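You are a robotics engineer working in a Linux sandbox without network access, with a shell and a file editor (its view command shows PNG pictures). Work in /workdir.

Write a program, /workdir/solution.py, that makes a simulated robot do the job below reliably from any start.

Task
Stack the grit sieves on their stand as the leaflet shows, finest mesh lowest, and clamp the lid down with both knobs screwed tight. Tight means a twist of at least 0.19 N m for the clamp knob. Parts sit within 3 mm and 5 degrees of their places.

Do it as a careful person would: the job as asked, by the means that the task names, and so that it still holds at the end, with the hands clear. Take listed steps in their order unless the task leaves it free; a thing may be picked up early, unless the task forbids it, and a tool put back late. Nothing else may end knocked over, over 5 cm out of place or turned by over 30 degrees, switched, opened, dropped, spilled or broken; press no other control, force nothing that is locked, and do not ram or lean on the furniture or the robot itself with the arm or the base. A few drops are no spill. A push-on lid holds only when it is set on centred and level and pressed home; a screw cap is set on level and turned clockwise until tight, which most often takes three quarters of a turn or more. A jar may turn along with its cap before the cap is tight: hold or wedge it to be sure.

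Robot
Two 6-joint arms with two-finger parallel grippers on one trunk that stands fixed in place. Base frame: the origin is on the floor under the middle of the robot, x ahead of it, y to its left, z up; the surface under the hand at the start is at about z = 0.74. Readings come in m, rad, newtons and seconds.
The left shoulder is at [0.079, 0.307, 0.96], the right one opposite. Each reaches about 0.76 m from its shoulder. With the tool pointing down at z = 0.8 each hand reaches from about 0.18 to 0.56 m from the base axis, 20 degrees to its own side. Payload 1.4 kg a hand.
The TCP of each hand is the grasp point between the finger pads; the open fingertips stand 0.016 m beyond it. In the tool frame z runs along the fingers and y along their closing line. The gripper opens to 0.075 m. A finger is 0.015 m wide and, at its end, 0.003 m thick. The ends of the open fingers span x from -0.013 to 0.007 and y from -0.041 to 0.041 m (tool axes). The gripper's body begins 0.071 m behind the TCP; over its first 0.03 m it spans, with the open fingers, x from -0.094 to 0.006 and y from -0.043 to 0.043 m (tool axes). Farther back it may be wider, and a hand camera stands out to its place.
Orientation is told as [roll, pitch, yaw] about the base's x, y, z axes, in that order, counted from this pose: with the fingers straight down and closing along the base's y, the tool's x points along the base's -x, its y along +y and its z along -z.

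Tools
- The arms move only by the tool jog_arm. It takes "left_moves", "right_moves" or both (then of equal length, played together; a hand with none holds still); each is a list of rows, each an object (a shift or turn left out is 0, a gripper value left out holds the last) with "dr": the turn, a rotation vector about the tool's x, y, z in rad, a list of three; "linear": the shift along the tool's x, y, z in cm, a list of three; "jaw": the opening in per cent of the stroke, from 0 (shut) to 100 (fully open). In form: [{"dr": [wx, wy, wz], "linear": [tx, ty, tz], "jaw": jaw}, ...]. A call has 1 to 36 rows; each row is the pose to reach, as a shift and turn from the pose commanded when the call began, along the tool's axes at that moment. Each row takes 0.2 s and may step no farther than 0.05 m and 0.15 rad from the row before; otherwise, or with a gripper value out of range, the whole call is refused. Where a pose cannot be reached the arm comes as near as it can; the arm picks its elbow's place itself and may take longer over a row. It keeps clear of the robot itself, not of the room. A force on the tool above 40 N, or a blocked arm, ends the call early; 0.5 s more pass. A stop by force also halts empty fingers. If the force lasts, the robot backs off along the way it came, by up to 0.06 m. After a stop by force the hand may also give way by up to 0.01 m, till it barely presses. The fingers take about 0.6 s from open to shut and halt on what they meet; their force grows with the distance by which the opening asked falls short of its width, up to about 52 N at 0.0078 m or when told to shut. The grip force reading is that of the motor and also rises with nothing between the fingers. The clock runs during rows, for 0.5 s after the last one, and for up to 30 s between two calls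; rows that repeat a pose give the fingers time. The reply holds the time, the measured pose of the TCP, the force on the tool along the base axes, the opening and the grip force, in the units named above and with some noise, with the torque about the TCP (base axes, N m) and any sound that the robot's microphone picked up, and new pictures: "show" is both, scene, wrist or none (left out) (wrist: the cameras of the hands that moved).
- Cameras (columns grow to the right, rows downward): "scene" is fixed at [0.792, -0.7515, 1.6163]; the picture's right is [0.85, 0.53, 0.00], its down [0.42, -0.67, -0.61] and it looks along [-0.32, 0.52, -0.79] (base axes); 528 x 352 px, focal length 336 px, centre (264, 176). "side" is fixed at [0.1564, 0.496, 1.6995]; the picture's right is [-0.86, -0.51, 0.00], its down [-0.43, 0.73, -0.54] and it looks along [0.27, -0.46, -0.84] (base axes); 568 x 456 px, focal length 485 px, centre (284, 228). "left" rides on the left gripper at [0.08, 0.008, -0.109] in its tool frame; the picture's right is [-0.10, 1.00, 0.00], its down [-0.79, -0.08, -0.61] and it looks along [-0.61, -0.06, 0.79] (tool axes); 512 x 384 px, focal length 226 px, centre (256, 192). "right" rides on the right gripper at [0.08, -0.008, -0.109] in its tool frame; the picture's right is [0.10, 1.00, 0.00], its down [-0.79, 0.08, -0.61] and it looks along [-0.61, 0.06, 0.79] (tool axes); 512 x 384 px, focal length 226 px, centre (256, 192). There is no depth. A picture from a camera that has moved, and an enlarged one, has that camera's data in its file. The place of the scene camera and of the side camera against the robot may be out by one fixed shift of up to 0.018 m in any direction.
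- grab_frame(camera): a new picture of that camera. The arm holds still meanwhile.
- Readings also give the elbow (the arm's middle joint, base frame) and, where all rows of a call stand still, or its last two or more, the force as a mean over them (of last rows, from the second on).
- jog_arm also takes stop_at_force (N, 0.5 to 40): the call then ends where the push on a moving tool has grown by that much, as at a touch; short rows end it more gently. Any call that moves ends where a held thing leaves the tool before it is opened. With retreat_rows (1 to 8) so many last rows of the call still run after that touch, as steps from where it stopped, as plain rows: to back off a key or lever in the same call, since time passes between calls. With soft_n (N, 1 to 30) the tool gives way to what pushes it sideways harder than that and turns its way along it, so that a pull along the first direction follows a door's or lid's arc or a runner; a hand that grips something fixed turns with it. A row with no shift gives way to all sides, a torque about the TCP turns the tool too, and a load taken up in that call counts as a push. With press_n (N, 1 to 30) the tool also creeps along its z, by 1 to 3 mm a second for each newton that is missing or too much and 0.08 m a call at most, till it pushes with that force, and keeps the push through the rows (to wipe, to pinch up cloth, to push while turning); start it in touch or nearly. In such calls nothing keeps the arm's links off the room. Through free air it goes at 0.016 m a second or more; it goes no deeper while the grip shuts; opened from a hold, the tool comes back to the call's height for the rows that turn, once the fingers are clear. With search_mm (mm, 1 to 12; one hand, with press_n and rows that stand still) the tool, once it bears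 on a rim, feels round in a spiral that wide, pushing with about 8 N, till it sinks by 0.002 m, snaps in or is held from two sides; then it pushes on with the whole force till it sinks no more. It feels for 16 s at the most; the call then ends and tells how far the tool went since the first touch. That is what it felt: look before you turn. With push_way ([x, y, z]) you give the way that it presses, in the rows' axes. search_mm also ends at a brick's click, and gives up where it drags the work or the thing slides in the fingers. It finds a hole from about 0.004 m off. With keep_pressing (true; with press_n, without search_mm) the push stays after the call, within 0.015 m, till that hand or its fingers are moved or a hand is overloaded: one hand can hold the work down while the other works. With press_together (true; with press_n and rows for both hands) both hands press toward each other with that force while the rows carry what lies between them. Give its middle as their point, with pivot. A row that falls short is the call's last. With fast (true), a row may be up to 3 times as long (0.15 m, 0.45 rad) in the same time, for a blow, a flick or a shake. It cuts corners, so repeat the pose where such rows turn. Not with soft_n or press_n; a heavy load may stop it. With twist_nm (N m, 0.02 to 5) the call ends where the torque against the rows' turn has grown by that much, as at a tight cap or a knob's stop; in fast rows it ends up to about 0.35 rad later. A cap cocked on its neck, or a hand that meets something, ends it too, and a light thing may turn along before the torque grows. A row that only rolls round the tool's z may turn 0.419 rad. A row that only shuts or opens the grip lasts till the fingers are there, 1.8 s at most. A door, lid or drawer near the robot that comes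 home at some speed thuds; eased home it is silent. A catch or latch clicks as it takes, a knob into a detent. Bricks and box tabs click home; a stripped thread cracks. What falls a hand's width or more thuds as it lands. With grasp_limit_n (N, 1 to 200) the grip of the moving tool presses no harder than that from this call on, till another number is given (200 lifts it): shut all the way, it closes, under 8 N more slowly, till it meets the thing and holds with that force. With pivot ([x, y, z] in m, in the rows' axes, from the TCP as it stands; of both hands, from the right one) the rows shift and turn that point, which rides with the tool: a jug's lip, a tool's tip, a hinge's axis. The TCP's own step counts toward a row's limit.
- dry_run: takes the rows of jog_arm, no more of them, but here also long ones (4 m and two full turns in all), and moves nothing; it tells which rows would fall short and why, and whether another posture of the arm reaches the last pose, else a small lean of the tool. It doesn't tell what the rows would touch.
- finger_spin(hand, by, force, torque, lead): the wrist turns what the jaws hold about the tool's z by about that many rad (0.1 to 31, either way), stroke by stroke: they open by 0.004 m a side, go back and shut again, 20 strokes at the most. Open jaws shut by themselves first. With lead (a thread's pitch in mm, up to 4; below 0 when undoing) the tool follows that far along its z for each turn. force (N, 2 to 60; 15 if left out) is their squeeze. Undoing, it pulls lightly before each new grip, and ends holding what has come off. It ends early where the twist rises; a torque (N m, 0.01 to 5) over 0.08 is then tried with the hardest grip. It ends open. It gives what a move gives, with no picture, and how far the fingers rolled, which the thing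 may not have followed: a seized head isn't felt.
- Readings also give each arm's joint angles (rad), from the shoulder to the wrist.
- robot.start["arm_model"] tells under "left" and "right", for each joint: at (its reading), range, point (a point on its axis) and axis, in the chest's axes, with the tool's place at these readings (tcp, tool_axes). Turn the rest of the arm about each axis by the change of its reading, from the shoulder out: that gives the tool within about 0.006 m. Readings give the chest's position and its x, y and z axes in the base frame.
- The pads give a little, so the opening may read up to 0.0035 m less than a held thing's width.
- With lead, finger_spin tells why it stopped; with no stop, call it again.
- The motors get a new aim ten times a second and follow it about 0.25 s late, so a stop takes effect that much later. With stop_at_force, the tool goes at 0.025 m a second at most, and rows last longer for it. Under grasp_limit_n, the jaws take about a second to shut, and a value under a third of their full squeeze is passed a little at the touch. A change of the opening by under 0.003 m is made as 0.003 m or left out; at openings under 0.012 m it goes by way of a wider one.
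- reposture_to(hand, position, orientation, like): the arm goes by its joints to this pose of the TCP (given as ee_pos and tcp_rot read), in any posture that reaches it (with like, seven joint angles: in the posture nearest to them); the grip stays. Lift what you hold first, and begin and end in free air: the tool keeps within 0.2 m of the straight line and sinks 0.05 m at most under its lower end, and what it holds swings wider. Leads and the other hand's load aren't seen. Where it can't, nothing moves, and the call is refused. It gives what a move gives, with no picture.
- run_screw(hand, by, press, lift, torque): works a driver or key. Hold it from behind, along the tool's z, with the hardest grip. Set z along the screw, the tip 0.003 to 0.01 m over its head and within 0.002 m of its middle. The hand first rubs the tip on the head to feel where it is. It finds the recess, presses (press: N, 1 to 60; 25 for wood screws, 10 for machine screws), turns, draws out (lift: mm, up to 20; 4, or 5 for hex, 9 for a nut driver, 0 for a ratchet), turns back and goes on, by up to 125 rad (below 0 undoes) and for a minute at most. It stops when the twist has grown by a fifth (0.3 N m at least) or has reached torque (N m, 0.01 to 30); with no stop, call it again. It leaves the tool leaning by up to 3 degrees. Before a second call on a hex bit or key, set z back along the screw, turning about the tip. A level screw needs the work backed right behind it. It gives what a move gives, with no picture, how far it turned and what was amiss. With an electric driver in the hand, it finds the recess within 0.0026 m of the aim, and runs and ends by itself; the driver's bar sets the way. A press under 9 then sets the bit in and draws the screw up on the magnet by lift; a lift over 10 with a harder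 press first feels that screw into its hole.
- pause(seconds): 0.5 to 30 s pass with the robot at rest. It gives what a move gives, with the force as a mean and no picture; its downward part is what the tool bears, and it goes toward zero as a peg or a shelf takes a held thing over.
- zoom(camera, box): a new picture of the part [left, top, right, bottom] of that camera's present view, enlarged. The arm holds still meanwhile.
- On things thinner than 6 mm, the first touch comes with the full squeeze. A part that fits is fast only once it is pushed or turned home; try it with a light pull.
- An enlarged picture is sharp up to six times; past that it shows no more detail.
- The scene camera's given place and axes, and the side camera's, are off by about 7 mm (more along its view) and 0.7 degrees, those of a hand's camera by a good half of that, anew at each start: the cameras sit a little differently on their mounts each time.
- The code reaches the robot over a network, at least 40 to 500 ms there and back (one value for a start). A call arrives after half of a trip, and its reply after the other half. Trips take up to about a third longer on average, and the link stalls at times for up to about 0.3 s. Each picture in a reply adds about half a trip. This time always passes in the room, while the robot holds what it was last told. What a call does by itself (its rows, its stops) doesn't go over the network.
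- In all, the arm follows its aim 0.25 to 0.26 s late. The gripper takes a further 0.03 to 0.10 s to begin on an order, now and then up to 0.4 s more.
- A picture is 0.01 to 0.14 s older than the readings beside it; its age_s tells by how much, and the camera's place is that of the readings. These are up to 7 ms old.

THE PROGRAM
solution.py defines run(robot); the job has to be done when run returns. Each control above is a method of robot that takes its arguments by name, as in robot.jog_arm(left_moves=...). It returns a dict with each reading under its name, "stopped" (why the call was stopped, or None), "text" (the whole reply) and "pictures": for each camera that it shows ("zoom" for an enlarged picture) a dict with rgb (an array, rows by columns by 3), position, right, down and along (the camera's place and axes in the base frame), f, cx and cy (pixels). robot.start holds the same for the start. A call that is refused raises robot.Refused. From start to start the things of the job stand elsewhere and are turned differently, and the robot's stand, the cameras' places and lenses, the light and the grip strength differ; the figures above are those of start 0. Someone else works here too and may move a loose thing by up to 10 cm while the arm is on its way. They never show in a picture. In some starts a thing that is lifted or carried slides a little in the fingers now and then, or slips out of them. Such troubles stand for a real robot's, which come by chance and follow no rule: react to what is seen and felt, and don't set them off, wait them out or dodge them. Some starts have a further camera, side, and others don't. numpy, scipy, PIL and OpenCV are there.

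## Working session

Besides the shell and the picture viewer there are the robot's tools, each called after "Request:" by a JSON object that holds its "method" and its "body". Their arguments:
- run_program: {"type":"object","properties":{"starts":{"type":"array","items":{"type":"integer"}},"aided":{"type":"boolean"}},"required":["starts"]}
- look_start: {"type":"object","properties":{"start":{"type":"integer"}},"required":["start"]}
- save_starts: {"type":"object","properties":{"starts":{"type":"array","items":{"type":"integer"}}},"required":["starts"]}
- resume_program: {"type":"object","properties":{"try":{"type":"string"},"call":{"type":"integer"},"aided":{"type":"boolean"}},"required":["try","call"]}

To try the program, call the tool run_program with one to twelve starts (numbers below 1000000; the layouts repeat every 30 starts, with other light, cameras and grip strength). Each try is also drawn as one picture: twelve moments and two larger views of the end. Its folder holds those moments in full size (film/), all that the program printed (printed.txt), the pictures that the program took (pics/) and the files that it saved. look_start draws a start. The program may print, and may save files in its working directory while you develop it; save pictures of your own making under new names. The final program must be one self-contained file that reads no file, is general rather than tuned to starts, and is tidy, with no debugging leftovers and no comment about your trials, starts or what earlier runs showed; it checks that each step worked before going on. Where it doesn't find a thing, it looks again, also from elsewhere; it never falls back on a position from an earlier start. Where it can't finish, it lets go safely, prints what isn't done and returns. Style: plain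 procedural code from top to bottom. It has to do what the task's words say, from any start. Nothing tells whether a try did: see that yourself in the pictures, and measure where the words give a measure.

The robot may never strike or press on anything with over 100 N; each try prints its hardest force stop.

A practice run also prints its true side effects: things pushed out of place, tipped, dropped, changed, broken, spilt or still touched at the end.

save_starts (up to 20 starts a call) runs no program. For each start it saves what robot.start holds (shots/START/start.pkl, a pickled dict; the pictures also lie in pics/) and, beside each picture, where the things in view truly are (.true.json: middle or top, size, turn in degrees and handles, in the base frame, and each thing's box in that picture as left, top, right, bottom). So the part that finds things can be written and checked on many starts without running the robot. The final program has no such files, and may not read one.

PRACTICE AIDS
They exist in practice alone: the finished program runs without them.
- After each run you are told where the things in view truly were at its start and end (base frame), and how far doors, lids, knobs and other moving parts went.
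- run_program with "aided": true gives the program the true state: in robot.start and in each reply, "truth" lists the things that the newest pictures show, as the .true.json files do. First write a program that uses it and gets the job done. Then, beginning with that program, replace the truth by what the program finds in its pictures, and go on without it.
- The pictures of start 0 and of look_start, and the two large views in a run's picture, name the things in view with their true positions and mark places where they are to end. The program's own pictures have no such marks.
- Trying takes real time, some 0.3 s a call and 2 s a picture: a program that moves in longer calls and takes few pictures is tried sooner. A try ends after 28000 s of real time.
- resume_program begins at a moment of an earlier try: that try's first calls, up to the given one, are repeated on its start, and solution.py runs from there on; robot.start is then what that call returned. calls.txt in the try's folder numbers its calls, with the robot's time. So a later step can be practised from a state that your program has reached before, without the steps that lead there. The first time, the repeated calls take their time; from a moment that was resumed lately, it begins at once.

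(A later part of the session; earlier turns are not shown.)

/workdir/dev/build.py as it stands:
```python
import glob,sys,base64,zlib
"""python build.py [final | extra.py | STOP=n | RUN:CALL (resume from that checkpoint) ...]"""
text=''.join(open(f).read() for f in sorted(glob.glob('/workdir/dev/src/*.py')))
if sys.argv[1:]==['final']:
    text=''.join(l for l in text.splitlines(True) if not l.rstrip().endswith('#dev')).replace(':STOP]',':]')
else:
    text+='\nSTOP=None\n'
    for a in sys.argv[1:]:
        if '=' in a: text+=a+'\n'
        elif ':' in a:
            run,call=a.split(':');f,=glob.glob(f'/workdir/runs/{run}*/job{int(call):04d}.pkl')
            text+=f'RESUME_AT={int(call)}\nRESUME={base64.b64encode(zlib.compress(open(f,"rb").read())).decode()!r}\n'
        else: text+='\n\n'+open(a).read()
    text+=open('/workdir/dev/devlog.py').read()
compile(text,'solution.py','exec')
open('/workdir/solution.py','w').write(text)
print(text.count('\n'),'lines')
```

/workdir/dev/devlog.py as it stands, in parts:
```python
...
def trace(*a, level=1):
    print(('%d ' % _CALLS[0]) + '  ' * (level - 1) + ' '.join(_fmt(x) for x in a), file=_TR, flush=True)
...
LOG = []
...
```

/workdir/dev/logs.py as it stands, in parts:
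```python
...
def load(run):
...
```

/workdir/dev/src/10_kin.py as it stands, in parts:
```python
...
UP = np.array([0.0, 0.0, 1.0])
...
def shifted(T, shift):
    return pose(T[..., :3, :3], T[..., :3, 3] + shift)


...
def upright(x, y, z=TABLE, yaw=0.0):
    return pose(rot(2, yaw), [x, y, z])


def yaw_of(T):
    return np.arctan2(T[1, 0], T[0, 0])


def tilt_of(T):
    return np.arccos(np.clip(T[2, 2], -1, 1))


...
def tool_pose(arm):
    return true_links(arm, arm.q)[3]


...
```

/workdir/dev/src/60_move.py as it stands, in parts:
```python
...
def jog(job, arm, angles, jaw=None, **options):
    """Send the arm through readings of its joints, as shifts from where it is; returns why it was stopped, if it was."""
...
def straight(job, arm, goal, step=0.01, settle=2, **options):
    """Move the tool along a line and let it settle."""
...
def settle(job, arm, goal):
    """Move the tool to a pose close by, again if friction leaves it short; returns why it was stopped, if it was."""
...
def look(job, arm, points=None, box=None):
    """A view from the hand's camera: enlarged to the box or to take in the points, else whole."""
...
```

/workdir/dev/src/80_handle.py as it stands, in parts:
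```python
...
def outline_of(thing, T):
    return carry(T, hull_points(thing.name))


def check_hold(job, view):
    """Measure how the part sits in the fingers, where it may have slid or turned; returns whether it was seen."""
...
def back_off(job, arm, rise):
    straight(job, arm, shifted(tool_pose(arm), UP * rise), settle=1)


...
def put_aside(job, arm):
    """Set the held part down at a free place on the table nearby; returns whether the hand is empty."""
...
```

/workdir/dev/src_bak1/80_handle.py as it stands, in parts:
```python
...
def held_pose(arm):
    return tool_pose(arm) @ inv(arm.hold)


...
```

```bash
cd /workdir/dev && python st.py 017 | cut -c1-220; awk '$1>=425' /workdir/runs/017_start10/trace.txt | head -70 | cut -c1-200
```

```text
== 017_start1 The sieves are stacked and clamped.
  48 pan    r25  m m m d[-0.7 0.3 0.8]0.2
  73 frame  r30  l[0.137 0.316 0] m m m m d[-0.5 -0.7 0.3]0.0
 101 red in r30  m m m m m d[0.3 0.2 1.3]0.4
 133 frame  r30  l[0.228 0.639 0] m m d[-0.5 0.4 1.7]0.2
 154 yellow r0   m m m d[-0.3 -0.4 1.8]0.3
 178 frame  r25  l[-0.014 -0.226 0] m m d[0.6 -1.9 1.3]0.6
 200 green  r0   m m d[0.3 0.2 2.4]0.5
 220 frame  r50  MOVED(frame 0)
 225 frame  r50  MOVED(frame 0)
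 230 frame  r50  MOVED(frame 0)
 235 frame  r50  MOVED(frame 1)
 240 frame  r50  MOVED(frame 0)
 245 frame  r50  MOVED(frame 0)
 250 frame  r50  MOVED(frame 0)
 255 frame  r45  MOVED(frame 0)
 260 frame  r50  l[-2.0 -0.648 -0] m m m d[-0.7 -0.2 2.8]0.4
 285 blue i r30  m m m d[0.4 0 2.2]0.1
 310 collar r35  l[0.359 1.8 -0] m m m m m m d[-1.4 0.2 1.0]0.0
 347 lid    r20  l[0.491 0.344 -0] m m m d[0.2 -2.0 0.3]0.0
 373 bar    r20  m m m m d[0.1 -0.6 -0.7]0.3 d[-0.1 -0.8 1.8]0.1
 406 knob   r35  m m m
 673 knob   r15 
 675 knob   r15  m m real time 2864.5 cpu 126.4
== 017_start10 The sieves are stacked and clamped.
  48 pan    l25  m m m m m m d[-1.3 1.3 1.2]0.3
  85 frame  l30  l[0.424 -0.757 0] m m m m m m d[0.5 -0.2 2.1]0.3
 121 red in l0   m m m m d[-0.5 -1.2 1.4]1.5
 148 frame  l30  l[-0.026 1.3 -0] m m d[-0.2 0.5 0.6]0.1
 170 yellow l0   m m m m m d[0.2 0.2 2.6]0.7
 200 frame  l30  l[-0.705 0.199 -0] m m m d[-0.1 0.4 1.6]0.3
 226 green  l35  m m d[0.6 -0.6 2.1]0.2
 247 frame  l25  l[-0.325 -0.854 -0] m m m m m d[0.2 1.2 1.0]0.5
 278 blue i r45  m m m m m d[-0.2 0.9 2.3]0.8
 310 collar l15  l[-0.34 -0.906 -0] m m m m d[-0 0.8 0]0.4
 340 lid    r50  l[-0.273 -1.0 -0] m m m m m d[1.2 -0.2 0.5]0.2
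 373 bar    l30  m m d[-0.5 0 6.3]0.7 m m d[-0.2 0.3 6.1]0.6 m m d[0.8 -0 1.0]0.3 d[0.4 -0.5 0.8]0.4
 424 knob   l35  m m
 684 knob   l15 
 686 knob   l15  m m m m real time 2979.3 cpu 115.1
== 017_start19 The sieves are stacked and clamped.
  48 pan    r25  m m m m d[0.4 1.2 1.4]0.3
  75 frame  r30  l[0.224 -0.32 -0] m m m d[-0.2 -0.2 2.6]0.0
 101 red in r0   m m d[-0.7 -1.6 1.7]1.5
 122 frame  r40  l[-0.06 1.3 -0] m m d[1.3 -0.9 0.9]0.0
 144 yellow r0   m m d[1.3 0.1 2.3]0.2
 164 frame  r30  l[-1.4 1.1 0] m m d[0.6 0.3 0.9]0.3
 184 green  r0   m m m m d[-0.6 0.4 1.2]1.2
 211 frame  l0 * d[-0.8 0.4 1.5]0.0
 230 frame  r0   l[-1.3 0.431 0] m m m d[0.6 0.3 0.5]0.2
 257 blue i r10  m m m d[0.3 0.1 0.8]0.2
 282 collar r45  l[-1.2 0.152 -0] m m d[0.1 -0.2 1.5]0.3
 304 lid    r20  l[0.22 0.786 -0] m m d[-0.8 -0.6 0.9]0.3
 326 bar    r20  MOVED(bar 12) MOVED(bar 3)
 337 bar    r20  m m d[-0.2 0.4 -0.6]0.3 d[-0.9 0.9 1.2]0.2
 363 knob   r25  m m m
 593 knob   r15 
 595 knob   r15  m m m real time 2878.4 cpu 113.5
== 017_start3 The sieves are stacked and clamped.
  48 pan    l35  m m m m m d[-1.5 0.2 1.2]0.1
  79 frame  l30  l[0.737 0.341 0] m m m d[-0.4 0.1 2.7]0.0
 105 red in l45  m m m m m d[2.7 -3.7 -0.5]1.0
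 134 frame  l30  l[0.866 0.515 -0] m m m d[0.1 -0.3 2.0]0.2
 158 yellow r50  MOVED(yellow 1)
 166 yellow r50  MOVED(yellow 1)
 173 yellow r50  MOVED(yellow 1)
 180 yellow r50  MOVED(yellow 0)
 187 yellow r50  MOVED(yellow 1)
 194 yellow r5 * d[-0.7 -0.4 0.5]0.3
 212 yellow l45  MOVED(yellow 51)
 223 yellow l30  m m m d[-0.1 -0.1 1.7]0.5
 248 frame  l30  l[-0.125 -0.026 -0] m m d[1.5 -0.5 3.7]0.5 l[-0.764 -0.326 -0] m m m d[0.7 -0.5 3.0]0.2
 283 green  l30  m m m d[0.4 -0.9 0.7]0.1
 306 frame  l30  l[2.4 -2.2 -0] m m m d[-0.6 -0.2 0.1]0.1
 332 blue i r0 * d[-1.1 -0.1 0.9]0.4
 351 blue i l30  m m m m d[-0.7 -0.2 1.5]0.2
 380 collar l30  l[-0.967 0.881 -0] m m m d[0.2 -0.4 -0.2]0.2
 404 lid    r45  l[-0.855 0.898 -0] m m d[0.5 0 1.6]0.1
 426 bar    r40  m m d[0.4 1.4 -0.5]0.1 d[0.6 1.3 1.9]0.5
 452 knob   r30* STOP
 714 knob   l35 
 717 knob   l35  m m m m real time 2330.3 cpu 126.4
== 017_start4 The sieves are stacked and clamped.
  48 pan    r25  m m d[1.6 0.3 1.9]0.0
  70 frame  r30  l[0.889 0.693 -0] m m d[-0.7 -0.3 0.7]0.1
  93 red in r30  m m m d[0.6 -1.2 1.7]0.2
 117 frame  r45  l[-0.787 -0.519 -0] m m m d[0.6 0.2 0.8]0.4
 143 yellow r0   m m d[0.1 -1.0 1.4]0.5
 162 frame  r25  l[-0.182 1.3 0] m m m m d[1.3 -0.5 0.9]0.3
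 189 green  r30  m m m m m d[-0 -0.8 1.5]0.0
 220 frame  l30* d[1.0 3.8 1.6]0.2
 239 frame  r25  l[-0.738 0.802 -0] m m m d[0.8 -0 0.2]0.2
 266 blue i r25  m m m d[-1.3 -0.5 1.4]0.1
 290 collar r35  l[-0.118 0.653 0] m m m d[0.1 1.0 2.5]0.2
 314 lid    r50  MOVED(lid 6)
 321 lid    r50  MOVED(lid 4)
 328 lid    r50  MOVED(lid 0)
 335 lid    r50  l[-1.2 -1.4 0] m m m d[0.2 0.4 3.0]0.2
 360 bar    r25  m m m m d[0.2 0.2 0.5]0.3 d[0.2 0.1 1.3]0.5
 394 knob   r35  m m m m m m
 608 knob   r45 
 610 knob   r45  m m m m m SOUND heard: thud SOUND heard: thud real time 2219.1 cpu 122.1
== 017_start6 Not done: could not seat the yellow insert
  48 pan    l30  MOVED(pan 75)
  57 pan    l35  m m m m d[0.7 -0.2 3.1]0.8 m m m d[-0.8 -0.2 2.5]0.1
 101 frame  l30  l[0.255 0.385 -0] m m m d[-0.9 -0.1 0.7]0.1
 125 red in r35  m m m m d[0.1 0.8 0.9]0.2
 155 frame  l30  l[-0.502 0.133 -0] m m d[1.1 -0.2 0]0.4
 177 yellow r25  MOVED(yellow 1)
 186 yellow r25  MOVED(yellow 1)
 194 yellow r30  MOVED(yellow 1)
 202 yellow r25  MOVED(yellow 0)
 210 yellow r25  MOVED(yellow 1)
 218 yellow r25  MOVED(yellow 1)
 223 yellow r40  MOVED(yellow 1)
 231 yellow r25  MOVED(yellow 1)
 241 yellow r30  MOVED(yellow 1)
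 249 yellow r40  MOVED(yellow 1)
 257 yellow r40  MOVED(yellow 0)
 265 yellow r40  real time 458.1 cpu 113.1
425   jog l 15 0.04  err [-3.7 0.5 0.7] F [0 -0.7 -0.6] M [0.01 0.01 0.02] w 40.1 
427   see knob sc 0.68 sh 1.00 d [-0.7 1.3 1.5] tilt 0.1 sd [0.1 0.2 0.2] v0427_253.jpg
428   jog l 7 None  err [0.6 -0.2 -0.3] F [-0.4 -0.3 1.4] M [-0.02 0.01 0.02] w 40.1 
429   see knob sc 0.68 sh 1.00 d [-1.1 0.5 0.8] tilt 0.2 sd [0.1 0.1 0.1] v0429_254.jpg
430   jog l 1 None  err [0.4 0.4 -0.7] F [0.4 0.1 -0.4] M [0 0.04 0.01] w 40.1 
431   jog l 5 None {'stop_at_force': 12} err [-0.5 0.2 0.6] F [0.3 0.1 0.4] M [0.02 0 -0.01] w 40.1 
432   jog l 4 0  err [0.4 -0.2 -0.4] F [-0.3 0.2 -0.3] M [0.04 -0.01 -0.02] w 24.7 
432 width 24.7
433   jog l 10 None  err [-1.5 0.7 -1.6] F [0.9 -0.4 0.2] M [-0.02 0.03 -0.01] w 24.7 
434   see knob sc 0.79 sh 0.72 d [0.1 -1.0 -0.4] tilt 0.1 sd [0.1 0.2 0.1] v0434_255.jpg
434   see knob sc 0.79 sh 0.72 d [0.1 -1.0 -0.4] tilt 0.1 sd [0.1 0.2 0.1] v0434_256.jpg
435   jog l 15 None  err [1.3 -2.1 0.3] F [-2.0 1.1 -1.4] M [-0.01 0.01 0.01] w 24.7 
435 aside None
436   see stand sc 0.44 sh 0.07 d [0.1 -0.1 -0.4] tilt 0.3 sd [4.1 2.9 2.0] v0436_257.jpg
437   see knob sc 0.74 sh 0.72 d [0.2 -0.1 -0.1] tilt 0.5 sd [0.2 0.1 0.1] v0437_258.jpg
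437   see knob sc 0.74 sh 0.72 d [0.2 -0.1 -0.1] tilt 0.5 sd [0.2 0.1 0.1] v0437_259.jpg
437   see stand sc 0.54 sh 0.04 d [-1.2 0.1 -0.2] tilt 0.5 sd [2.8 2.4 1.2] v0437_260.jpg
437 miss [1.0 -1.2 12.1] tilt 0.506 yaw 0.005
438   jog l 6 None  err [-0.1 0.8 -0.9] F [1.1 -0.4 1.0] M [-0.01 0.06 0] w 24.7 
439   jog l 4 None  err [0.5 0.4 -0.5] F [0.8 -0.5 0.6] M [0 -0.01 -0.01] w 24.7 
440   jog l 4 None  err [-0.4 0.1 0.2] F [1.5 -0.7 0.2] M [0.02 0 -0.01] w 24.7 
441   see knob sc 0.72 sh 0.72 d [-0.1 0 0] tilt 0.2 sd [0.2 0.1 0.1] v0441_261.jpg
441   see knob sc 0.72 sh 0.72 d [-0.1 0 0] tilt 0.2 sd [0.2 0.1 0.1] v0441_262.jpg
441   see stand sc 0.46 sh 0.03 d [1.2 -0.1 -1.3] tilt 0.2 sd [3.4 2.5 1.3] v0441_263.jpg
441 miss [-0.2 -0.1 0.5] tilt 0.165 yaw -0.156
442   jog l 3 None {'stop_at_force': 8} err [-0.6 0.1 -0.2] F [1.3 0.7 0.1] M [0.03 0 0.05] w 24.7 
442 lower p [-0.9 -0 15.7] yaw -20.7 F [1.3 0.7 0.1] M [0.03 0 0.05]
443   jog l 3 None {'stop_at_force': 8} err [0.5 0.3 1.8] F [0.8 0.4 0.7] M [-0.02 0.04 0] w 24.7 
443 lower p [-0.6 -0.2 15.0] yaw -20.7 F [0.8 0.4 0.7] M [-0.02 0.04 0]
444   jog l 3 None {'stop_at_force': 8} err [0.3 -0.6 -0.6] F [1.8 0.6 0.1] M [-0.05 0 0.01] w 24.7 
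444 lower p [-0.1 -0.3 11.9] yaw -20.7 F [1.8 0.6 0.1] M [-0.05 0 0.01]
445   jog l 3 None {'stop_at_force': 8} err [0.1 0.2 0.1] F [-0.3 1.2 -0.1] M [0.01 0.01 -0.01] w 24.7 
445 lower p [-0.1 -0.4 9.5] yaw -20.7 F [-0.3 1.2 -0.1] M [0.01 0.01 -0.01]
446   jog l 3 None {'stop_at_force': 8} err [0.2 -0.9 2.0] F [0.4 0.3 4.8] M [-0.01 0.02 -0.04] w 24.7 
446 lower p [0.3 -1.0 9.1] yaw -20.8 F [0.4 0.3 4.8] M [-0.01 0.02 -0.04]
447   see knob sc 0.67 sh 0.72 d [-0.4 0.2 0.1] tilt 0.4 sd [0.2 0.1 0.1] v0447_264.jpg
447   see knob sc 0.67 sh 0.72 d [-0.4 0.2 0.1] tilt 0.4 sd [0.2 0.1 0.1] v0447_265.jpg
447 seen p [-0.2 -0.5 8.9] yaw -20.8 F [0.4 0.3 4.8] M [-0.01 0.02 -0.04]
447 range -30.0 30.0
448   jog l 9 None {'twist_nm': 0.25} err [-0.5 -0.1 0.1] F [1.8 -1.0 3.1] M [0.1 0.09 -0.04] w 24.7 
448 stroke 0 total 30 p [-0.7 -0.5 9.0] yaw -50.3 F [1.8 -1.0 3.1] M [0.1 0.09 -0.04]
449   jog l 4 0.04  err [-0.2 -0.8 -0.2] F [0.3 -0.6 0.8] M [0.01 0 0] w 39.6 
450   jog l 10 None  err [1.0 0.4 -0.8] F [-0.9 0.9 -0.4] M [0.01 -0.02 -0.02] w 39.6 
451   see knob sc 0.60 sh 1.00 d [-0.2 0.8 -0] tilt 0.0 sd [0.2 0 0.1] v0451_266.jpg
451 knob at [-0.4 0.3 8.9]
452   jog l 3 None  err [0.1 -0.6 0.1] F [-0.9 0.5 -0.9] M [-0.03 -0.01 -0.01] w 39.6 
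453   jog l 4 0  err [-0.4 0.5 -0.4] F [-0.3 -0.4 2.8] M [0.13 0.04 -0.03] w 24.7 
453 shut p [-1.2 -0.7 8.5] yaw 9.1 F [-0.3 -0.4 2.8] M [0.13 0.04 -0.03]
454   jog l 16 None {'twist_nm': 0.25} err [-0.8 0.7 -0.2] F [-1.4 -0.3 -2.1] M [0.05 -0.12 0.01] w 24.7 
454 stroke 1 total 89 p [-1.3 1.1 8.7] yaw -50.4 F [-1.4 -0.3 -2.1] M [0.05 -0.12 0.01]
455   jog l 4 0.04  err [-0.2 -0.1 -1.5] F [1.1 -0.5 0.2] M [0.02 0 0] w 39.6 
456   jog l 10 None  err [1.3 -0.9 3.4] F [0.3 1.3 -0.2] M [0.01 -0.01 0.01] w 39.6 
457   see knob sc 0.57 sh 1.00 d [0.2 0.5 -0.1] tilt 0.1 sd [0.2 0 0.1] v0457_267.jpg
457 knob at [-0.2 0.8 8.9]
458   jog l 3 None  err [-0.6 -0.7 -1.0] F [-0.3 0.9 -0.5] M [0.02 -0.01 0] w 39.6 
459   jog l 4 0  err [1.0 0 0.2] F [1.2 -1.5 3.6] M [0.14 0.07 -0.02] w 24.7 
459 shut p [0.4 0.4 8.1] yaw 9.4 F [1.2 -1.5 3.6] M [0.14 0.07 -0.02]
460   jog l 16 None {'twist_nm': 0.25} err [0 -0.8 -0.7] F [0.4 -1.5 -1.5] M [0.02 -0.02 0.02] w 24.7 
460 stroke 2 total 149 p [-0.3 -0.1 8.1] yaw -50.9 F [0.4 -1.5 -1.5] M [0.02 -0.02 0.02]
461   jog l 4 0.04  err [0.1 0.4 -0.2] F [-0.5 -0.9 -0.8] M [-0.01 -0.01 0] w 39.6 
462   jog l 10 None  err [-0.7 1.3 0.6] F [-1.9 0.2 -0.9] M [-0.01 0 0] w 39.6 
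463   see knob sc 0.63 sh 1.00 d [0.1 0 -0.3] tilt 0.0 sd [0.2 0 0.1] v0463_268.jpg
463 knob at [-0.1 0.8 8.6]
464   jog l 3 None  err [-0.6 0.1 -0.7] F [-0.7 0.6 -0.1] M [-0.02 0 -0.03] w 39.6 
465   jog l 4 0  err [0.5 -1.1 0] F [-0.6 2.3 0.8] M [-0.14 -0.02 0.01] w 24.7 
465 shut p [-0.2 -0.1 7.9] yaw 9.3 F [-0.6 2.3 0.8] M [-0.14 -0.02 0.01]
466   jog l 16 None {'twist_nm': 0.25} err [-0.7 -0.5 -0.5] F [-2.1 -0.5 -3.2] M [0.08 -0.07 0.01] w 24.7 
466 stroke 3 total 209 p [-0.9 0.4 8.0] yaw -50.8 F [-2.1 -0.5 -3.2] M [0.08 -0.07 0.01]
467   jog l 4 0.04  err [0.2 0.4 0.3] F [-1.7 0.6 -1.0] M [-0.03 0.01 0.01] w 39.6 
468   jog l 10 None  err [0.6 -0.1 1.6] F [2.3 -1.1 1.6] M [0 0.01 0.02] w 39.6 
```

```bash
cd /workdir/dev && cat ms.py mv.py mp.py logs.py truth.py p4.py; ls /workdir/runs/017_start10 | grep -v '^v0' | head -50; tail -5 /workdir/runs/017_start10/calls.txt | cut -c1-300
```

```text
import sys,glob,cv2,numpy as np
"""python ms.py cols scale run:no,no,.. ... : montage of traced views by their serial numbers"""
nc,k=int(sys.argv[1]),float(sys.argv[2]);ims=[]
for a in sys.argv[3:]:
    run,nos=a.split(':')
    for no in nos.split(','):
        f,=glob.glob(f'/workdir/runs/{run}/v*_{no}.jpg')
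        im=cv2.resize(cv2.imread(f),(int(512*k),int(384*k)),interpolation=cv2.INTER_AREA if k<1 else cv2.INTER_CUBIC);cv2.putText(im,run[4:]+' '+f.split('/')[-1][1:-4],(3,14),0,.5,(0,255,255),1);ims.append(im)
while len(ims)%nc: ims.append(ims[0]*0)
cv2.imwrite('/tmp/m.png',np.vstack([np.hstack(ims[i:i+nc]) for i in range(0,len(ims),nc)]))
import sys,glob,cv2,numpy as np
"""python mv.py run first last [cols] [scale] : montage of traced views"""
run,a,b=sys.argv[1],int(sys.argv[2]),int(sys.argv[3]);nc=int(sys.argv[4]) if len(sys.argv)>4 else 3;k=float(sys.argv[5]) if len(sys.argv)>5 else 1
fs=[f for f in sorted(glob.glob(f'/workdir/runs/{run}*/v*.jpg'),key=lambda f:int(f[:-4].split('_')[-1])) if a<=int(f.split('/v')[-1][:4])<=b]
ims=[]
for f in fs:
    im=cv2.resize(cv2.imread(f),(int(512*k),int(384*k)),interpolation=cv2.INTER_AREA if k<1 else cv2.INTER_CUBIC);cv2.putText(im,f.split('/')[-1][1:-4],(3,14),0,.5,(0,255,255),1);ims.append(im)
while len(ims)%nc: ims.append(ims[0]*0)
cv2.imwrite('/tmp/m.png',np.vstack([np.hstack(ims[i:i+nc]) for i in range(0,len(ims),nc)]))
import sys,glob,cv2,os,numpy as np
"""python mp.py run first last cols scale : montage of the raw pictures"""
run,a,b,nc,k=sys.argv[1],int(sys.argv[2]),int(sys.argv[3]),int(sys.argv[4]),float(sys.argv[5])
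fs=sorted(glob.glob(f'/workdir/runs/{run}*/pics/*.png'),key=lambda f:int(os.path.basename(f).split('_')[0]))
fs=[f for f in fs if 'zoom' in f][a:b]
ims=[]
for f in fs:
    im=cv2.resize(cv2.imread(f),(int(512*k),int(384*k)),interpolation=cv2.INTER_AREA);cv2.putText(im,os.path.basename(f)[:-4],(3,14),0,.45,(0,255,255),1);ims.append(im)
while len(ims)%nc: ims.append(ims[0]*0)
cv2.imwrite('/tmp/m.png',np.vstack([np.hstack(ims[i:i+nc]) for i in range(0,len(ims),nc)]))
import pickle,glob,cv2,os
def load(run):
    d=f'/workdir/runs/{run}'
    L=pickle.load(open(d+'/log.pkl','rb'))
    files=sorted(glob.glob(d+'/pics/*.png'),key=lambda f:int(os.path.basename(f).split('_')[0]))
    by={}
    for f in files: by.setdefault(os.path.basename(f)[:-4].split('_',1)[1],[]).append(f)
    for k,kw,r in L:
        for n,p in r.get('pictures',{}).items():
            f=by[n].pop(0);p['file']=f;p['rgb']=cv2.imread(f)[:,:,::-1].copy()
    return L
import json,glob
def layout(n):
    seen={}
    for f in sorted(glob.glob(f'/workdir/shots/{n}/pics/*.true.json')):
        d=json.load(open(f))
        d=d if isinstance(d,list) else d.get('things',d)
        for t in d: seen[(t['name'],tuple(t['centre']))]=t
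    return list(seen.values())
if __name__=='__main__':
    for n in range(20):
        L=layout(n)
        print(n,len([t for t in L if any(k in t['name'] for k in('sieve','insert','clamp','catch pan','collar'))]),[t['name'][0] for t in L if 'insert' in t['name']],[(t['centre'][:2],t['yaw']) for t in L if t['name']=='sieve stand'],[(t['centre'],t['size'],t['yaw']) for t in L if 'leaflet' in t['name']])
from p1 import *
import lib
for n in eval(sys.argv[1]):
    job=make_job(n)
    for a in job.arms: a.q=motor_angles(a,park_pose(a))
    for name,z in SEATS[:-3]:
        th=[t for t in job.things if t.name==name and on_table(t.T)][0];th.T=job.stand.T@upright(0,0,z)
    line=f'{n:2d}';kn=0
    for name,z in SEATS[-3:]:
        dx=0
        if name=='knob': dx=(-POST,POST)[kn];kn+=1
        goal=job.stand.T@upright(dx,0,z)
        th=min([t for t in job.things if t.name==name and on_table(t.T)],key=lambda t:np.linalg.norm(t.T[:2,3]-goal[:2,3]))
        for k in range(4):
            m=next_move(job,th,goal,0)
            if m is None: line+=' NONE';break
            th.T=m.place
            if m.place is goal:
                arm=m.arm;e,tools=rate(job,arm,th,goal,m.hold[None])
                line+=f' | {name} {arm.hand[0]} p%d'%round(np.degrees(np.arccos(-m.hold[2,2])))
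                if name=='bar':
                    arm.q=motor_angles(arm,shifted(tools[0,e.argmax()],UP*rise_at(name,goal)));arm.hold=m.hold;arm.width=.023
                    sh=step_aside(job,arm);line+=' off %d aside '%(1000*m.hold[0,3])+str(None if sh is None else np.round(1000*sh).astype(int))
                else:
                    line+=' range %d'%(7.5*(e>-np.inf).sum())
                    best=[(7.5*(rate(job,a,th,goal,h[None])[0]>-np.inf).sum(),a.hand[0],round(np.degrees(np.arccos(-h[2,2])))) for a in job.arms for h in holds_for('knob')]
                    line+=' best %d %s%d'%max(best)
                break
        th.T=goal
    print(line,flush=True)
calls.txt
film
film.png
job0048.pkl
job0085.pkl
job0121.pkl
job0148.pkl
job0170.pkl
job0200.pkl
job0226.pkl
job0247.pkl
job0278.pkl
job0310.pkl
job0340.pkl
job0373.pkl
job0424.pkl
job0441.pkl
job0684.pkl
job0686.pkl
job0709.pkl
job0830.pkl
log.pkl
pics
printed.txt
sights.pkl
solution.py
trace.txt
827 1428.7 s jog_arm
828 1434.1 s jog_arm
829 1435.7 s jog_arm
830 1437.3 s jog_arm
831 1441.7 s jog_arm
```

```bash
cd /workdir/dev && python ms.py 3 1 017_start10:257,260,263,266 017_start4:$(grep -h 'see stand' /workdir/runs/017_start4/trace.txt | tail -6 | sed 's/.*_\([0-9]*\).jpg/\1/' | sed -n '1p;6p' | paste -sd,); grep -h 'see stand\|miss' /workdir/runs/017_start4/trace.txt | tail -24
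```

```text
406   see stand sc 0.48 sh 0.06 d [1.5 0.2 -0.8] tilt 0.4 sd [4.6 3.3 2.1] v0406_220.jpg
407   see stand sc 0.52 sh 0.04 d [-0.6 0.8 -0.8] tilt 0.4 sd [3.2 2.5 1.3] v0407_223.jpg
407 miss [-1.1 -2.8 14.6] tilt 0.128 yaw -0.316
411   see stand sc 0.58 sh 0.03 d [-1.1 0.7 -0.2] tilt 0.6 sd [3.2 2.5 1.3] v0411_226.jpg
411 miss [0.4 -0.8 -0.1] tilt 0.369 yaw -0.0725
415   see stand sc 0.77 sh 0.02 d [0.4 0.8 -0.8] tilt 0.3 sd [4.8 2.6 1.8] v0415_229.jpg
415 miss [-0.9 0.1 -1.9] tilt 0.193 yaw -0.0201
417   see stand sc 0.59 sh 0.03 d [-0.3 1.1 -0.9] tilt 0.6 sd [3.2 2.6 1.3] v0417_232.jpg
417 miss [-1.6 -0.1 0.4] tilt 0.129 yaw 0.0574
420   see stand sc 0.59 sh 0.03 d [-0.6 -0.1 -0.7] tilt 0.4 sd [3.1 2.5 1.2] v0420_235.jpg
420 miss [1.1 0.1 -0.2] tilt 0.13 yaw 0.0669
422   see stand sc 0.74 sh 0.02 d [0.7 1.7 -0.8] tilt 0.5 sd [4.6 2.6 1.7] v0422_238.jpg
422 miss [0.1 0.3 -2.4] tilt 0.405 yaw -0.303
622   see stand sc 0.37 sh 0.11 d [-4.4 -0.5 2.8] tilt 0.4 sd [1.7 0.3 0.9] v0622_272.jpg
623   see stand sc 0.44 sh 0.05 d [1.0 1.5 2.4] tilt 0.9 sd [2.6 1.0 1.0] v0623_275.jpg
623 miss [1.7 0.3 12.2] tilt 0.283 yaw -0.324
625   see stand sc 0.53 sh 0.05 d [-0.6 1.7 1.2] tilt 0.5 sd [2.1 0.8 0.7] v0625_278.jpg
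625 miss [-1.6 -0.5 0.9] tilt 0.377 yaw 0.0633
629   see stand sc 0.50 sh 0.03 d [-0.8 0.5 3.5] tilt 0.1 sd [4.5 1.2 2.1] v0629_281.jpg
629 miss [0.3 -0.6 -3.7] tilt 0.0626 yaw 0.0752
632   see stand sc 0.55 sh 0.04 d [-0.1 2.4 1.3] tilt 0.6 sd [2.0 2.5 0.7] v0632_284.jpg
632 miss [0.9 -0.4 3.6] tilt 0.337 yaw 0.29
635   see stand sc 0.56 sh 0.05 d [-0.6 1.9 0.9] tilt 0.5 sd [1.4 0.9 0.4] v0635_287.jpg
635 miss [-0.3 -0.1 -0.1] tilt 0.286 yaw -0.191
```

View /tmp/m.png

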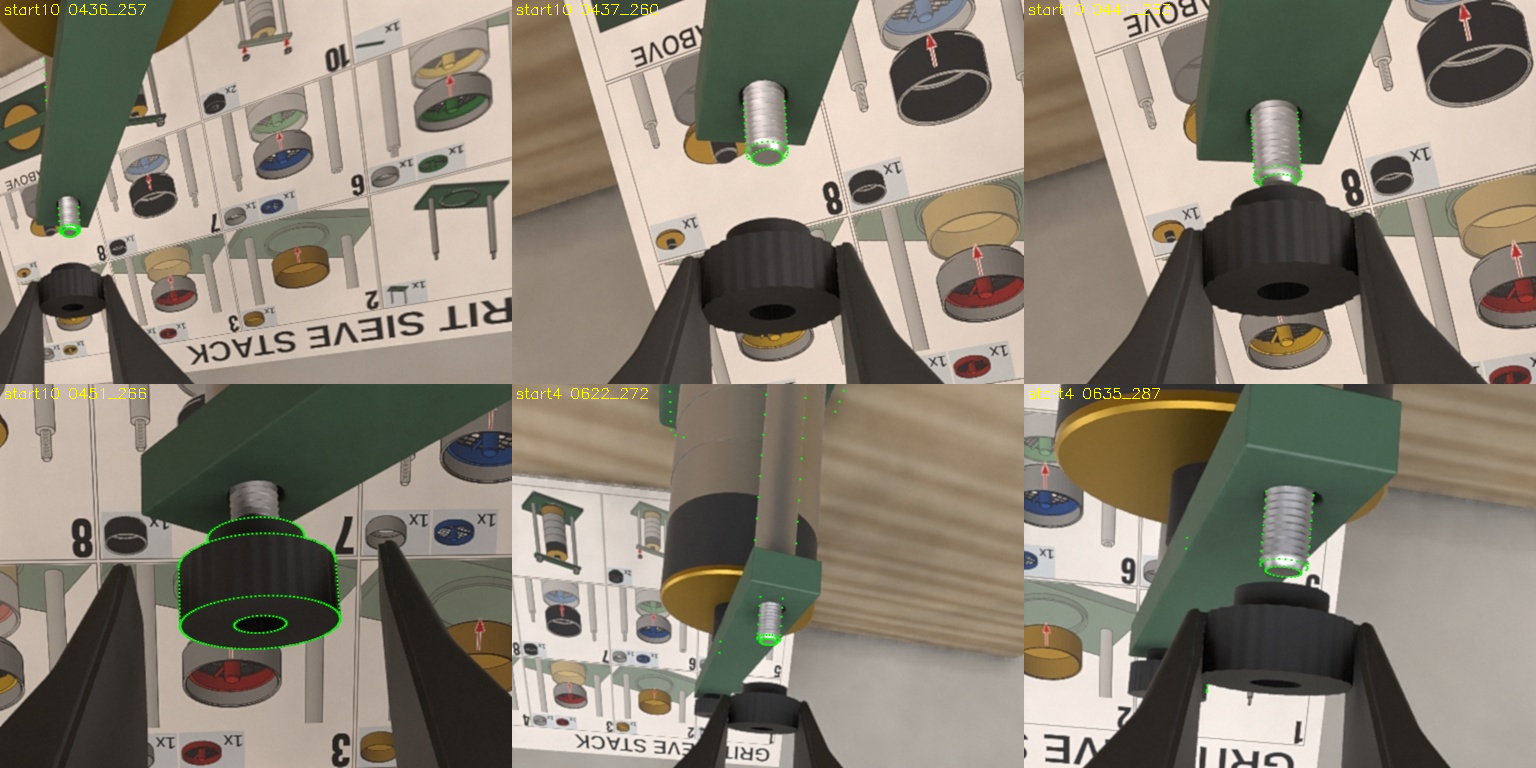

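```bash
cd /workdir/dev && sed -i '/knob_test/d' src/80_handle.py && cat > x6.py <<'EOF'
def assemble(job):
    arm = [a for a in job.arms if a.part][0]
    thing = arm.part
    T0 = held_pose(arm); aim = upright(*T0[:2, 3], T0[2, 3] - 0.018, yaw_of(T0))
    y = tool_pose(arm)[:3, 1]; fwd = np.cross(y, UP)
    def rep(tag):
        r = [x for x in LOG if x[0] == 'jog_arm'][-1][2]
        d = 1000 * (held_pose(arm) - aim)[:3, 3]
        trace(tag, 'p', np.round([d @ fwd, d @ y, d[2]], 1), 'tilt', np.degrees(tilt_of(held_pose(arm))), 'F', r[arm.hand + '_force'], 't', r['time_s'])
        return r
    for along, across, press, width in OFFS:
        if not arm.part: break
        off = 0.001 * (along * fwd + across * y)
        trace('=== offset', along, across, press, width)
        settle(job, arm, shifted(aim, off + UP * 0.018) @ arm.hold); rep('hover')
        straight(job, arm, shifted(tool_pose(arm), -UP * 0.011), step=0.004, stop_at_force=12); rep('lowered')
        if held_pose(arm)[2, 3] - aim[2, 3] > 0.0115:
            st = jog(job, arm, [arm.q] * 2, press_n=press, search_mm=width, push_way=(-tool_pose(arm)[2, :3]).tolist())
            r = rep('searched'); trace('stopped:', st); trace('text:', [l for l in r['text'].split('\n') if not l.startswith(('left_', 'right_', 'chest'))])
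            if arm.part:
                check_hold(job, look(job, arm, outline_of(thing, held_pose(arm)))); rep('seen')
        if arm.part:
            back_off(job, arm, aim[2, 3] + 0.022 - held_pose(arm)[2, 3]); rep('up')
    if arm.part: put_aside(job, arm)
    return 'test'
EOF
python build.py x6.py 017_start10:441 "OFFS=[(3,0,6,5),(-3,0,6,5),(0,3,6,5),(0,-2,6,4),(2,2,4,3),(-2,-2,4,3),(-4,1,8,6),(4,-1,8,6)]"
```

```text
1502 lines
```

Request:
{"method": "resume_program", "body": {"try": "017_start10", "call": 441}}

```text
start 10: the program ran to its end; ended at 791 s after 45 calls; force stops 0; side effects: sieve nut is still touched; picture: runs/018_start10/film.png
truly, at the start (base frame, m): sieve stand middle [0.488, 0.143, 0.863], turned 145.0 degrees; catch pan middle [0.265, 0.194, 0.757], turned -90.0 degrees; sieve frame middle [0.488, 0.345, 0.758], turned -175.0 degrees; red mesh insert middle [0.441, -0.019, 0.752], turned -89.0 degrees; sieve frame middle [0.255, 0.451, 0.758], turned -7.0 degrees; yellow mesh insert middle [0.253, 0.077, 0.752], turned 94.0 degrees; sieve frame middle [0.318, 0.329, 0.758], turned -7.0 degrees; green mesh insert middle [0.298, -0.238, 0.752], turned 156.0 degrees; sieve frame middle [0.495, 0.475, 0.758], turned -15.0 degrees; blue mesh insert middle [0.43, -0.188, 0.752], turned -131.0 degrees; filling collar middle [0.393, 0.605, 0.762], turned -155.0 degrees; sieve lid middle [0.474, -0.34, 0.755], turned -81.0 degrees; clamp bar middle [0.336, 0.15, 0.746], turned -90.0 degrees; clamp knob middle [0.367, -0.076, 0.747], turned 179.0 degrees; clamp knob middle [0.32, -0.011, 0.747], turned 100.0 degrees; leaflet middle [0.743, 0.153, 0.873], turned -91.0 degrees
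truly, at the end (base frame, m): sieve stand middle [0.487, 0.14, 0.863], turned 142.0 degrees; catch pan middle [0.487, 0.14, 0.773], turned -35.0 degrees; sieve frame middle [0.487, 0.14, 0.8], turned 167.0 degrees; red mesh insert middle [0.487, 0.14, 0.802], turned -112.0 degrees; sieve frame middle [0.489, 0.14, 0.884], turned -94.0 degrees; yellow mesh insert middle [0.487, 0.14, 0.83], turned -147.0 degrees; sieve frame middle [0.487, 0.14, 0.828], turned -41.0 degrees; green mesh insert middle [0.488, 0.14, 0.858], turned -91.0 degrees; sieve frame middle [0.488, 0.14, 0.856], turned -49.0 degrees; blue mesh insert middle [0.489, 0.14, 0.886], turned -102.0 degrees; filling collar middle [0.489, 0.139, 0.916], turned 146.0 degrees; sieve lid middle [0.49, 0.139, 0.945], turned -29.0 degrees; clamp bar middle [0.487, 0.141, 0.967], turned -38.0 degrees; clamp knob middle [0.367, -0.076, 0.747], turned 179.0 degrees; clamp knob middle [0.21, 0.462, 1.059], turned -154.0 degrees
Not done: test
```

```bash
cd /workdir/dev && grep -v ' see \|^[0-9]*   jog.* None  err' /workdir/runs/018_start10/trace.txt | cut -c1-420
```

```text
441 === offset 3 0 6 5
443 hover p [3.3 0.3 16.6] tilt 0.16 F [0.7 0.2 0.2] t 680.2
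444   jog l 5 None {'stop_at_force': 12} err [1.3 -0.7 6.9] F [-1.7 1.3 7.9] M [0.05 0.03 0.01] w 24.7 
444 lowered p [5.2 0.3 12.7] tilt 1.1 F [-1.7 1.3 7.9] t 681.8
445   jog l 2 None {'press_n': 6, 'search_mm': 5, 'push_way': [0.5930598965091989, -0.002999213897307133, 0.8051527580953171]} err [7.9 3.7 -4.6] F [-2.2 -0.2 0.8] M [-0.03 0.03 -0.01] w 24.7 
445 searched p [11.1 6.0 7.9] tilt 0.73 F [-2.2 -0.2 0.8] t 698.8
445 stopped: None
445 text: [time_s: 698.8 left joints allow a turn about the tool's z of: [2.094, -2.094] the left tool went since the first touch: [0.0082, 0.0042, -0.0051]]
446 seen p [11.0 6.7 8.2] tilt 0.871 F [-2.2 -0.2 0.8] t 698.8
447 up p [9.8 7.3 19.5] tilt 0.978 F [2.1 -0.6 0.2] t 700.5
447 === offset -3 0 6 5
449 hover p [-3.2 0.4 18.4] tilt 0.257 F [1.8 -0.7 -0.1] t 703.8
450   jog l 5 None {'stop_at_force': 12} err [1.6 -1.6 3.8] F [0.9 -0.4 -0.1] M [0.01 0.03 0] w 24.7 
450 lowered p [-0.8 -0.2 11.3] tilt 1.0 F [0.9 -0.4 -0.1] t 705.4
451 up p [-2.3 -0.2 20.3] tilt 0.502 F [-0.6 0.2 0.1] t 706.6
451 === offset 0 3 6 5
453 hover p [-0.2 3.4 16.2] tilt 0.488 F [1.3 -0.7 0] t 709.4
454   jog l 5 None {'stop_at_force': 12} err [2.2 -0.6 7.3] F [-0.6 -0.3 7.5] M [-0.04 0.02 0.03] w 24.7 
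454 lowered p [2.5 3.3 12.7] tilt 0.713 F [-0.6 -0.3 7.5] t 711.1
455   jog l 2 None {'press_n': 6, 'search_mm': 5, 'push_way': [0.60032715031977, -0.006647561149483499, 0.7997269049617551]} err [-4.2 -3.6 -4.9] F [-1.1 -0.4 2.2] M [-0.01 0.03 -0.01] w 24.7 stopped in row 2 (left hand): it sank and bears again, or is held from two sides; the commanded pose is now th
455 searched p [1.0 0.9 8.6] tilt 4.8 F [-1.1 -0.4 2.2] t 720.3
455 stopped: stopped in row 2 (left hand): it sank and bears again, or is held from two sides; the commanded pose is now the measured one
455 text: [time_s: 720.3 left joints allow a turn about the tool's z of: [2.094, -2.094] the left tool went since the first touch: [-0.0041, -0.0018, -0.0063] stopped in row 2 (left hand): it sank and bears again, or is held from two sides; the commanded pose is now the measured one]
456 seen p [0.3 0.6 8.7] tilt 0.129 F [-1.1 -0.4 2.2] t 720.3
457 up p [0.2 0.1 18.8] tilt 0.282 F [1.2 -0.4 -0.2] t 722.0
457 === offset 0 -2 6 4
460 hover p [0.2 -1.3 18.8] tilt 0.0577 F [-0.6 0.8 0.4] t 726.3
461   jog l 5 None {'stop_at_force': 12} err [-0 0.1 0.9] F [1.0 -0.9 2.3] M [0.13 0.01 0] w 24.7 
461 lowered p [0.1 -1.0 8.7] tilt 0.16 F [1.0 -0.9 2.3] t 727.9
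462 up p [0.2 -1.2 19.8] tilt 0.0432 F [-0.4 -0.2 -0.6] t 729.1
462 === offset 2 2 4 3
464 hover p [1.9 2.3 18.5] tilt 0.0508 F [0.3 -0.5 0.1] t 731.9
465   jog l 5 None {'stop_at_force': 12} err [4.2 -2.0 5.4] F [-1.5 -0.2 5.8] M [-0.01 0.03 0] w 24.7 
465 lowered p [7.0 2.0 13.2] tilt 1.6 F [-1.5 -0.2 5.8] t 733.5
466   jog l 2 None {'press_n': 4, 'search_mm': 3, 'push_way': [0.6757907752649646, -0.016005145864316003, 0.7369197129760067]} err [3.2 5.2 -3.2] F [0.5 0.1 -0.1] M [0.04 -0.01 -0.01] w 24.7 stopped in row 2 (left hand): it sank and bears again, or is held from two sides; the commanded pose is now th
466 searched p [8.3 7.2 10.1] tilt 2.2 F [0.5 0.1 -0.1] t 744.5
466 stopped: stopped in row 2 (left hand): it sank and bears again, or is held from two sides; the commanded pose is now the measured one
466 text: [time_s: 744.5 left joints allow a turn about the tool's z of: [2.094, -2.094] the left tool went since the first touch: [0.0034, 0.0057, -0.0046] stopped in row 2 (left hand): it sank and bears again, or is held from two sides; the commanded pose is now the measured one]
467 seen p [8.1 7.7 10.2] tilt 2.0 F [0.5 0.1 -0.1] t 744.5
468 up p [6.9 7.9 20.8] tilt 1.7 F [-0.8 -0.1 -0.7] t 746.2
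468 === offset -2 -2 4 3
471 hover p [-1.8 -1.1 18.8] tilt 0.161 F [-0.6 0.1 -0.4] t 750.8
472   jog l 5 None {'stop_at_force': 12} err [1.6 -0.5 1.3] F [1.8 -0.8 -2.0] M [0.12 0.03 -0.03] w 24.5 
472 lowered p [0.1 -0.7 9.3] tilt 0.698 F [1.8 -0.8 -2.0] t 752.4
473 up p [-2.7 -0.5 20.2] tilt 0.128 F [0.8 0.9 -0.7] t 753.6
473 === offset -4 1 8 6
476 hover p [-4.9 1.6 15.8] tilt 0.256 F [1.2 -0.3 0.9] t 757.9
477   jog l 5 None {'stop_at_force': 12} err [3.7 -3.0 3.6] F [-1.0 -1.6 -0.1] M [0.02 -0.02 0.04] w 24.5 
477 lowered p [-0.1 0.7 8.6] tilt 0.841 F [-1.0 -1.6 -0.1] t 759.5
478 up p [-2.2 0.3 17.6] tilt 0.45 F [0.7 0.8 0.2] t 760.7
478 === offset 4 -1 8 6
481 hover p [5.4 -1.1 19.6] tilt 0.241 F [-1.3 0.3 0.5] t 765.1
482   jog l 5 None {'stop_at_force': 12} err [2.6 -1.2 4.5] F [-1.5 0.3 5.2] M [0.03 0.04 0] w 24.5 
482 lowered p [8.6 -1.0 13.3] tilt 1.2 F [-1.5 0.3 5.2] t 766.8
483   jog l 2 None {'press_n': 8, 'search_mm': 6, 'push_way': [0.675229177615656, -0.019136357451999257, 0.7373597205706005]} err [-2.2 -4.1 -8.7] F [9.1 -1.8 4.2] M [0.01 -0.14 -0.03] w 24.2 
483 searched p [10.4 -3.0 6.8] tilt 10.7 F [9.1 -1.8 4.2] t 783.6
483 stopped: the arm fell short
483 text: [time_s: 783.6 left joints allow a turn about the tool's z of: [2.094, -2.094] the left tool went since the first touch: [0.0016, -0.0009, -0.0074]]
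484 seen p [8.4 -3.0 6.7] tilt 1.8 F [9.1 -1.8 4.2] t 783.6
485 up p [2.4 -7.5 12.2] tilt 4.1 F [8.3 -2.4 -2.6] t 785.3
486 real time 917.9 cpu 2.6
```

```bash
cd /workdir/dev && cat > /tmp/a.py <<'EOF'
import pickle,sys
for n in (1,3,4,6,10,19):
    L=pickle.load(open(f'/workdir/runs/017_start{n}/log.pkl','rb'))
    last=None;out=[]
    for i,(k,kw,r) in enumerate(L):
        for t in r.get('truth') or []:
            if t['name']=='sieve stand':
                c=(tuple(t['centre']),t['yaw'])
                if c!=last: out.append((i,c));last=c
    print(n,out[:8])
print([t for t in L[-1][2].get('truth',[])][:0])
for i,(k,kw,r) in enumerate(L):
    if r.get('truth') and i>560:
        print([t for t in r['truth'] if 'stand' in t['name'] or 'knob' in t['name']]);break
EOF
python /tmp/a.py; grep -h 'more total\|stopped\|stroke' /workdir/runs/017_start10/trace.txt | awk '$1>655 && $1<690' | cut -c1-230
```

```text
1 [(0, ((0.504, -0.221, 0.863), 9.0))]
3 [(0, ((0.535, 0.049, 0.863), -139.0))]
4 [(0, ((0.471, -0.285, 0.863), -180.0)), (598, ((0.471, -0.286, 0.863), 180.0)), (600, ((0.47, -0.288, 0.863), 178.0)), (601, ((0.468, -0.289, 0.863), 177.0)), (604, ((0.468, -0.288, 0.863), 177.0)), (605, ((0.468, -0.288, 0.864), 177.0)), (607, ((0.468, -0.29, 0.863), 177.0))]
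6 [(0, ((0.477, 0.054, 0.863), -85.0))]
10 [(0, ((0.488, 0.143, 0.863), 145.0)), (627, ((0.488, 0.144, 0.863), 145.0))]
19 [(0, ((0.459, -0.263, 0.863), -8.0))]
[]
[{'name': 'sieve stand', 'centre': [0.459, -0.263, 0.863], 'size': [0.2, 0.12, 0.246], 'yaw': -8.0, 'tilt': 0, 'foot_top_z': [0.74, 0.986]}, {'name': 'clamp knob', 'centre': [0.272, -0.672, 0.747], 'size': [0.026, 0.026, 0.015], 'yaw': -25.0, 'tilt': 0, 'foot_top_z': [0.74, 0.755]}, {'name': 'clamp knob', 'centre': [0.537, -0.273, 0.981], 'size': [0.026, 0.026, 0.015], 'yaw': 60.0, 'tilt': 0, 'foot_top_z': [0.974, 0.989]}]
658 stroke 35 total 2116 p [-1.4 0.3 2.7] yaw -50.4 F [-0.5 1.7 0] M [0 -0.01 0.03]
664 stroke 36 total 2175 p [-0.5 0.3 1.5] yaw -50.0 F [-1.7 -1.1 0.2] M [0.06 -0.23 0.11]
670   jog l 16 None {'twist_nm': 0.25} err [-4.7 -7.0 -1.0] F [-1.2 -0.4 -3.0] M [0.15 0.06 -0.07] w 24.2 stopped in row 4 (left hand): the torque grew by the amount asked; the commanded pose is now the measured one
670 stroke 37 total 2186 p [-1.2 -0.6 1.9] yaw -1.7 F [-1.2 -0.4 -3.0] M [0.15 0.06 -0.07]
671 more total 2186 p [-0.6 0.4 1.9] yaw -2.1 F [-0.9 -1.2 2.9] M [0.15 -0.06 0.18]
672 more total 2188 p [-0.6 0.2 1.8] yaw -4.2 F [-2.1 -0.5 -0.3] M [0.04 -0.08 0.25]
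673 more total 2191 p [-0.6 0.2 1.6] yaw -6.4 F [-3.8 -0.5 0.3] M [0.15 -0.18 0.42]
674 more total 2192 p [-0.7 0.1 1.9] yaw -7.9 F [-0.7 0.2 4.4] M [-0.25 0.02 0.33]
675 more total 2195 p [-0.7 0.5 1.5] yaw -10.6 F [-1.9 -1.2 3.2] M [-0.11 0.01 0.37]
676 more total 2196 p [-0.9 0.3 1.5] yaw -12.2 F [-2.4 -0.6 -0.2] M [-0.19 0.08 0.37]
677 more total 2199 p [-0.7 0.4 1.7] yaw -14.5 F [-1.5 -2.1 3.3] M [-0.06 0.02 0.47]
678 more total 2201 p [-0.8 0.3 2.1] yaw -16.7 F [-0.1 -2.5 2.5] M [0.01 0.12 0.59]
679 more total 2203 p [-0.8 0.5 1.3] yaw -18.5 F [-3.7 -1.8 4.0] M [-0.2 0.13 0.49]
680 more total 2205 p [-0.9 0.5 1.3] yaw -20.7 F [-3.4 -0.2 4.2] M [-0.24 0.13 0.55]
681 more total 2207 p [-0.9 0.2 1.3] yaw -22.7 F [-2.5 0 1.6] M [-0.3 0.13 0.59]
682 more total 2209 p [-0.5 0.5 1.4] yaw -25.1 F [-2.3 0.3 2.7] M [-0.24 0.14 0.63]
```

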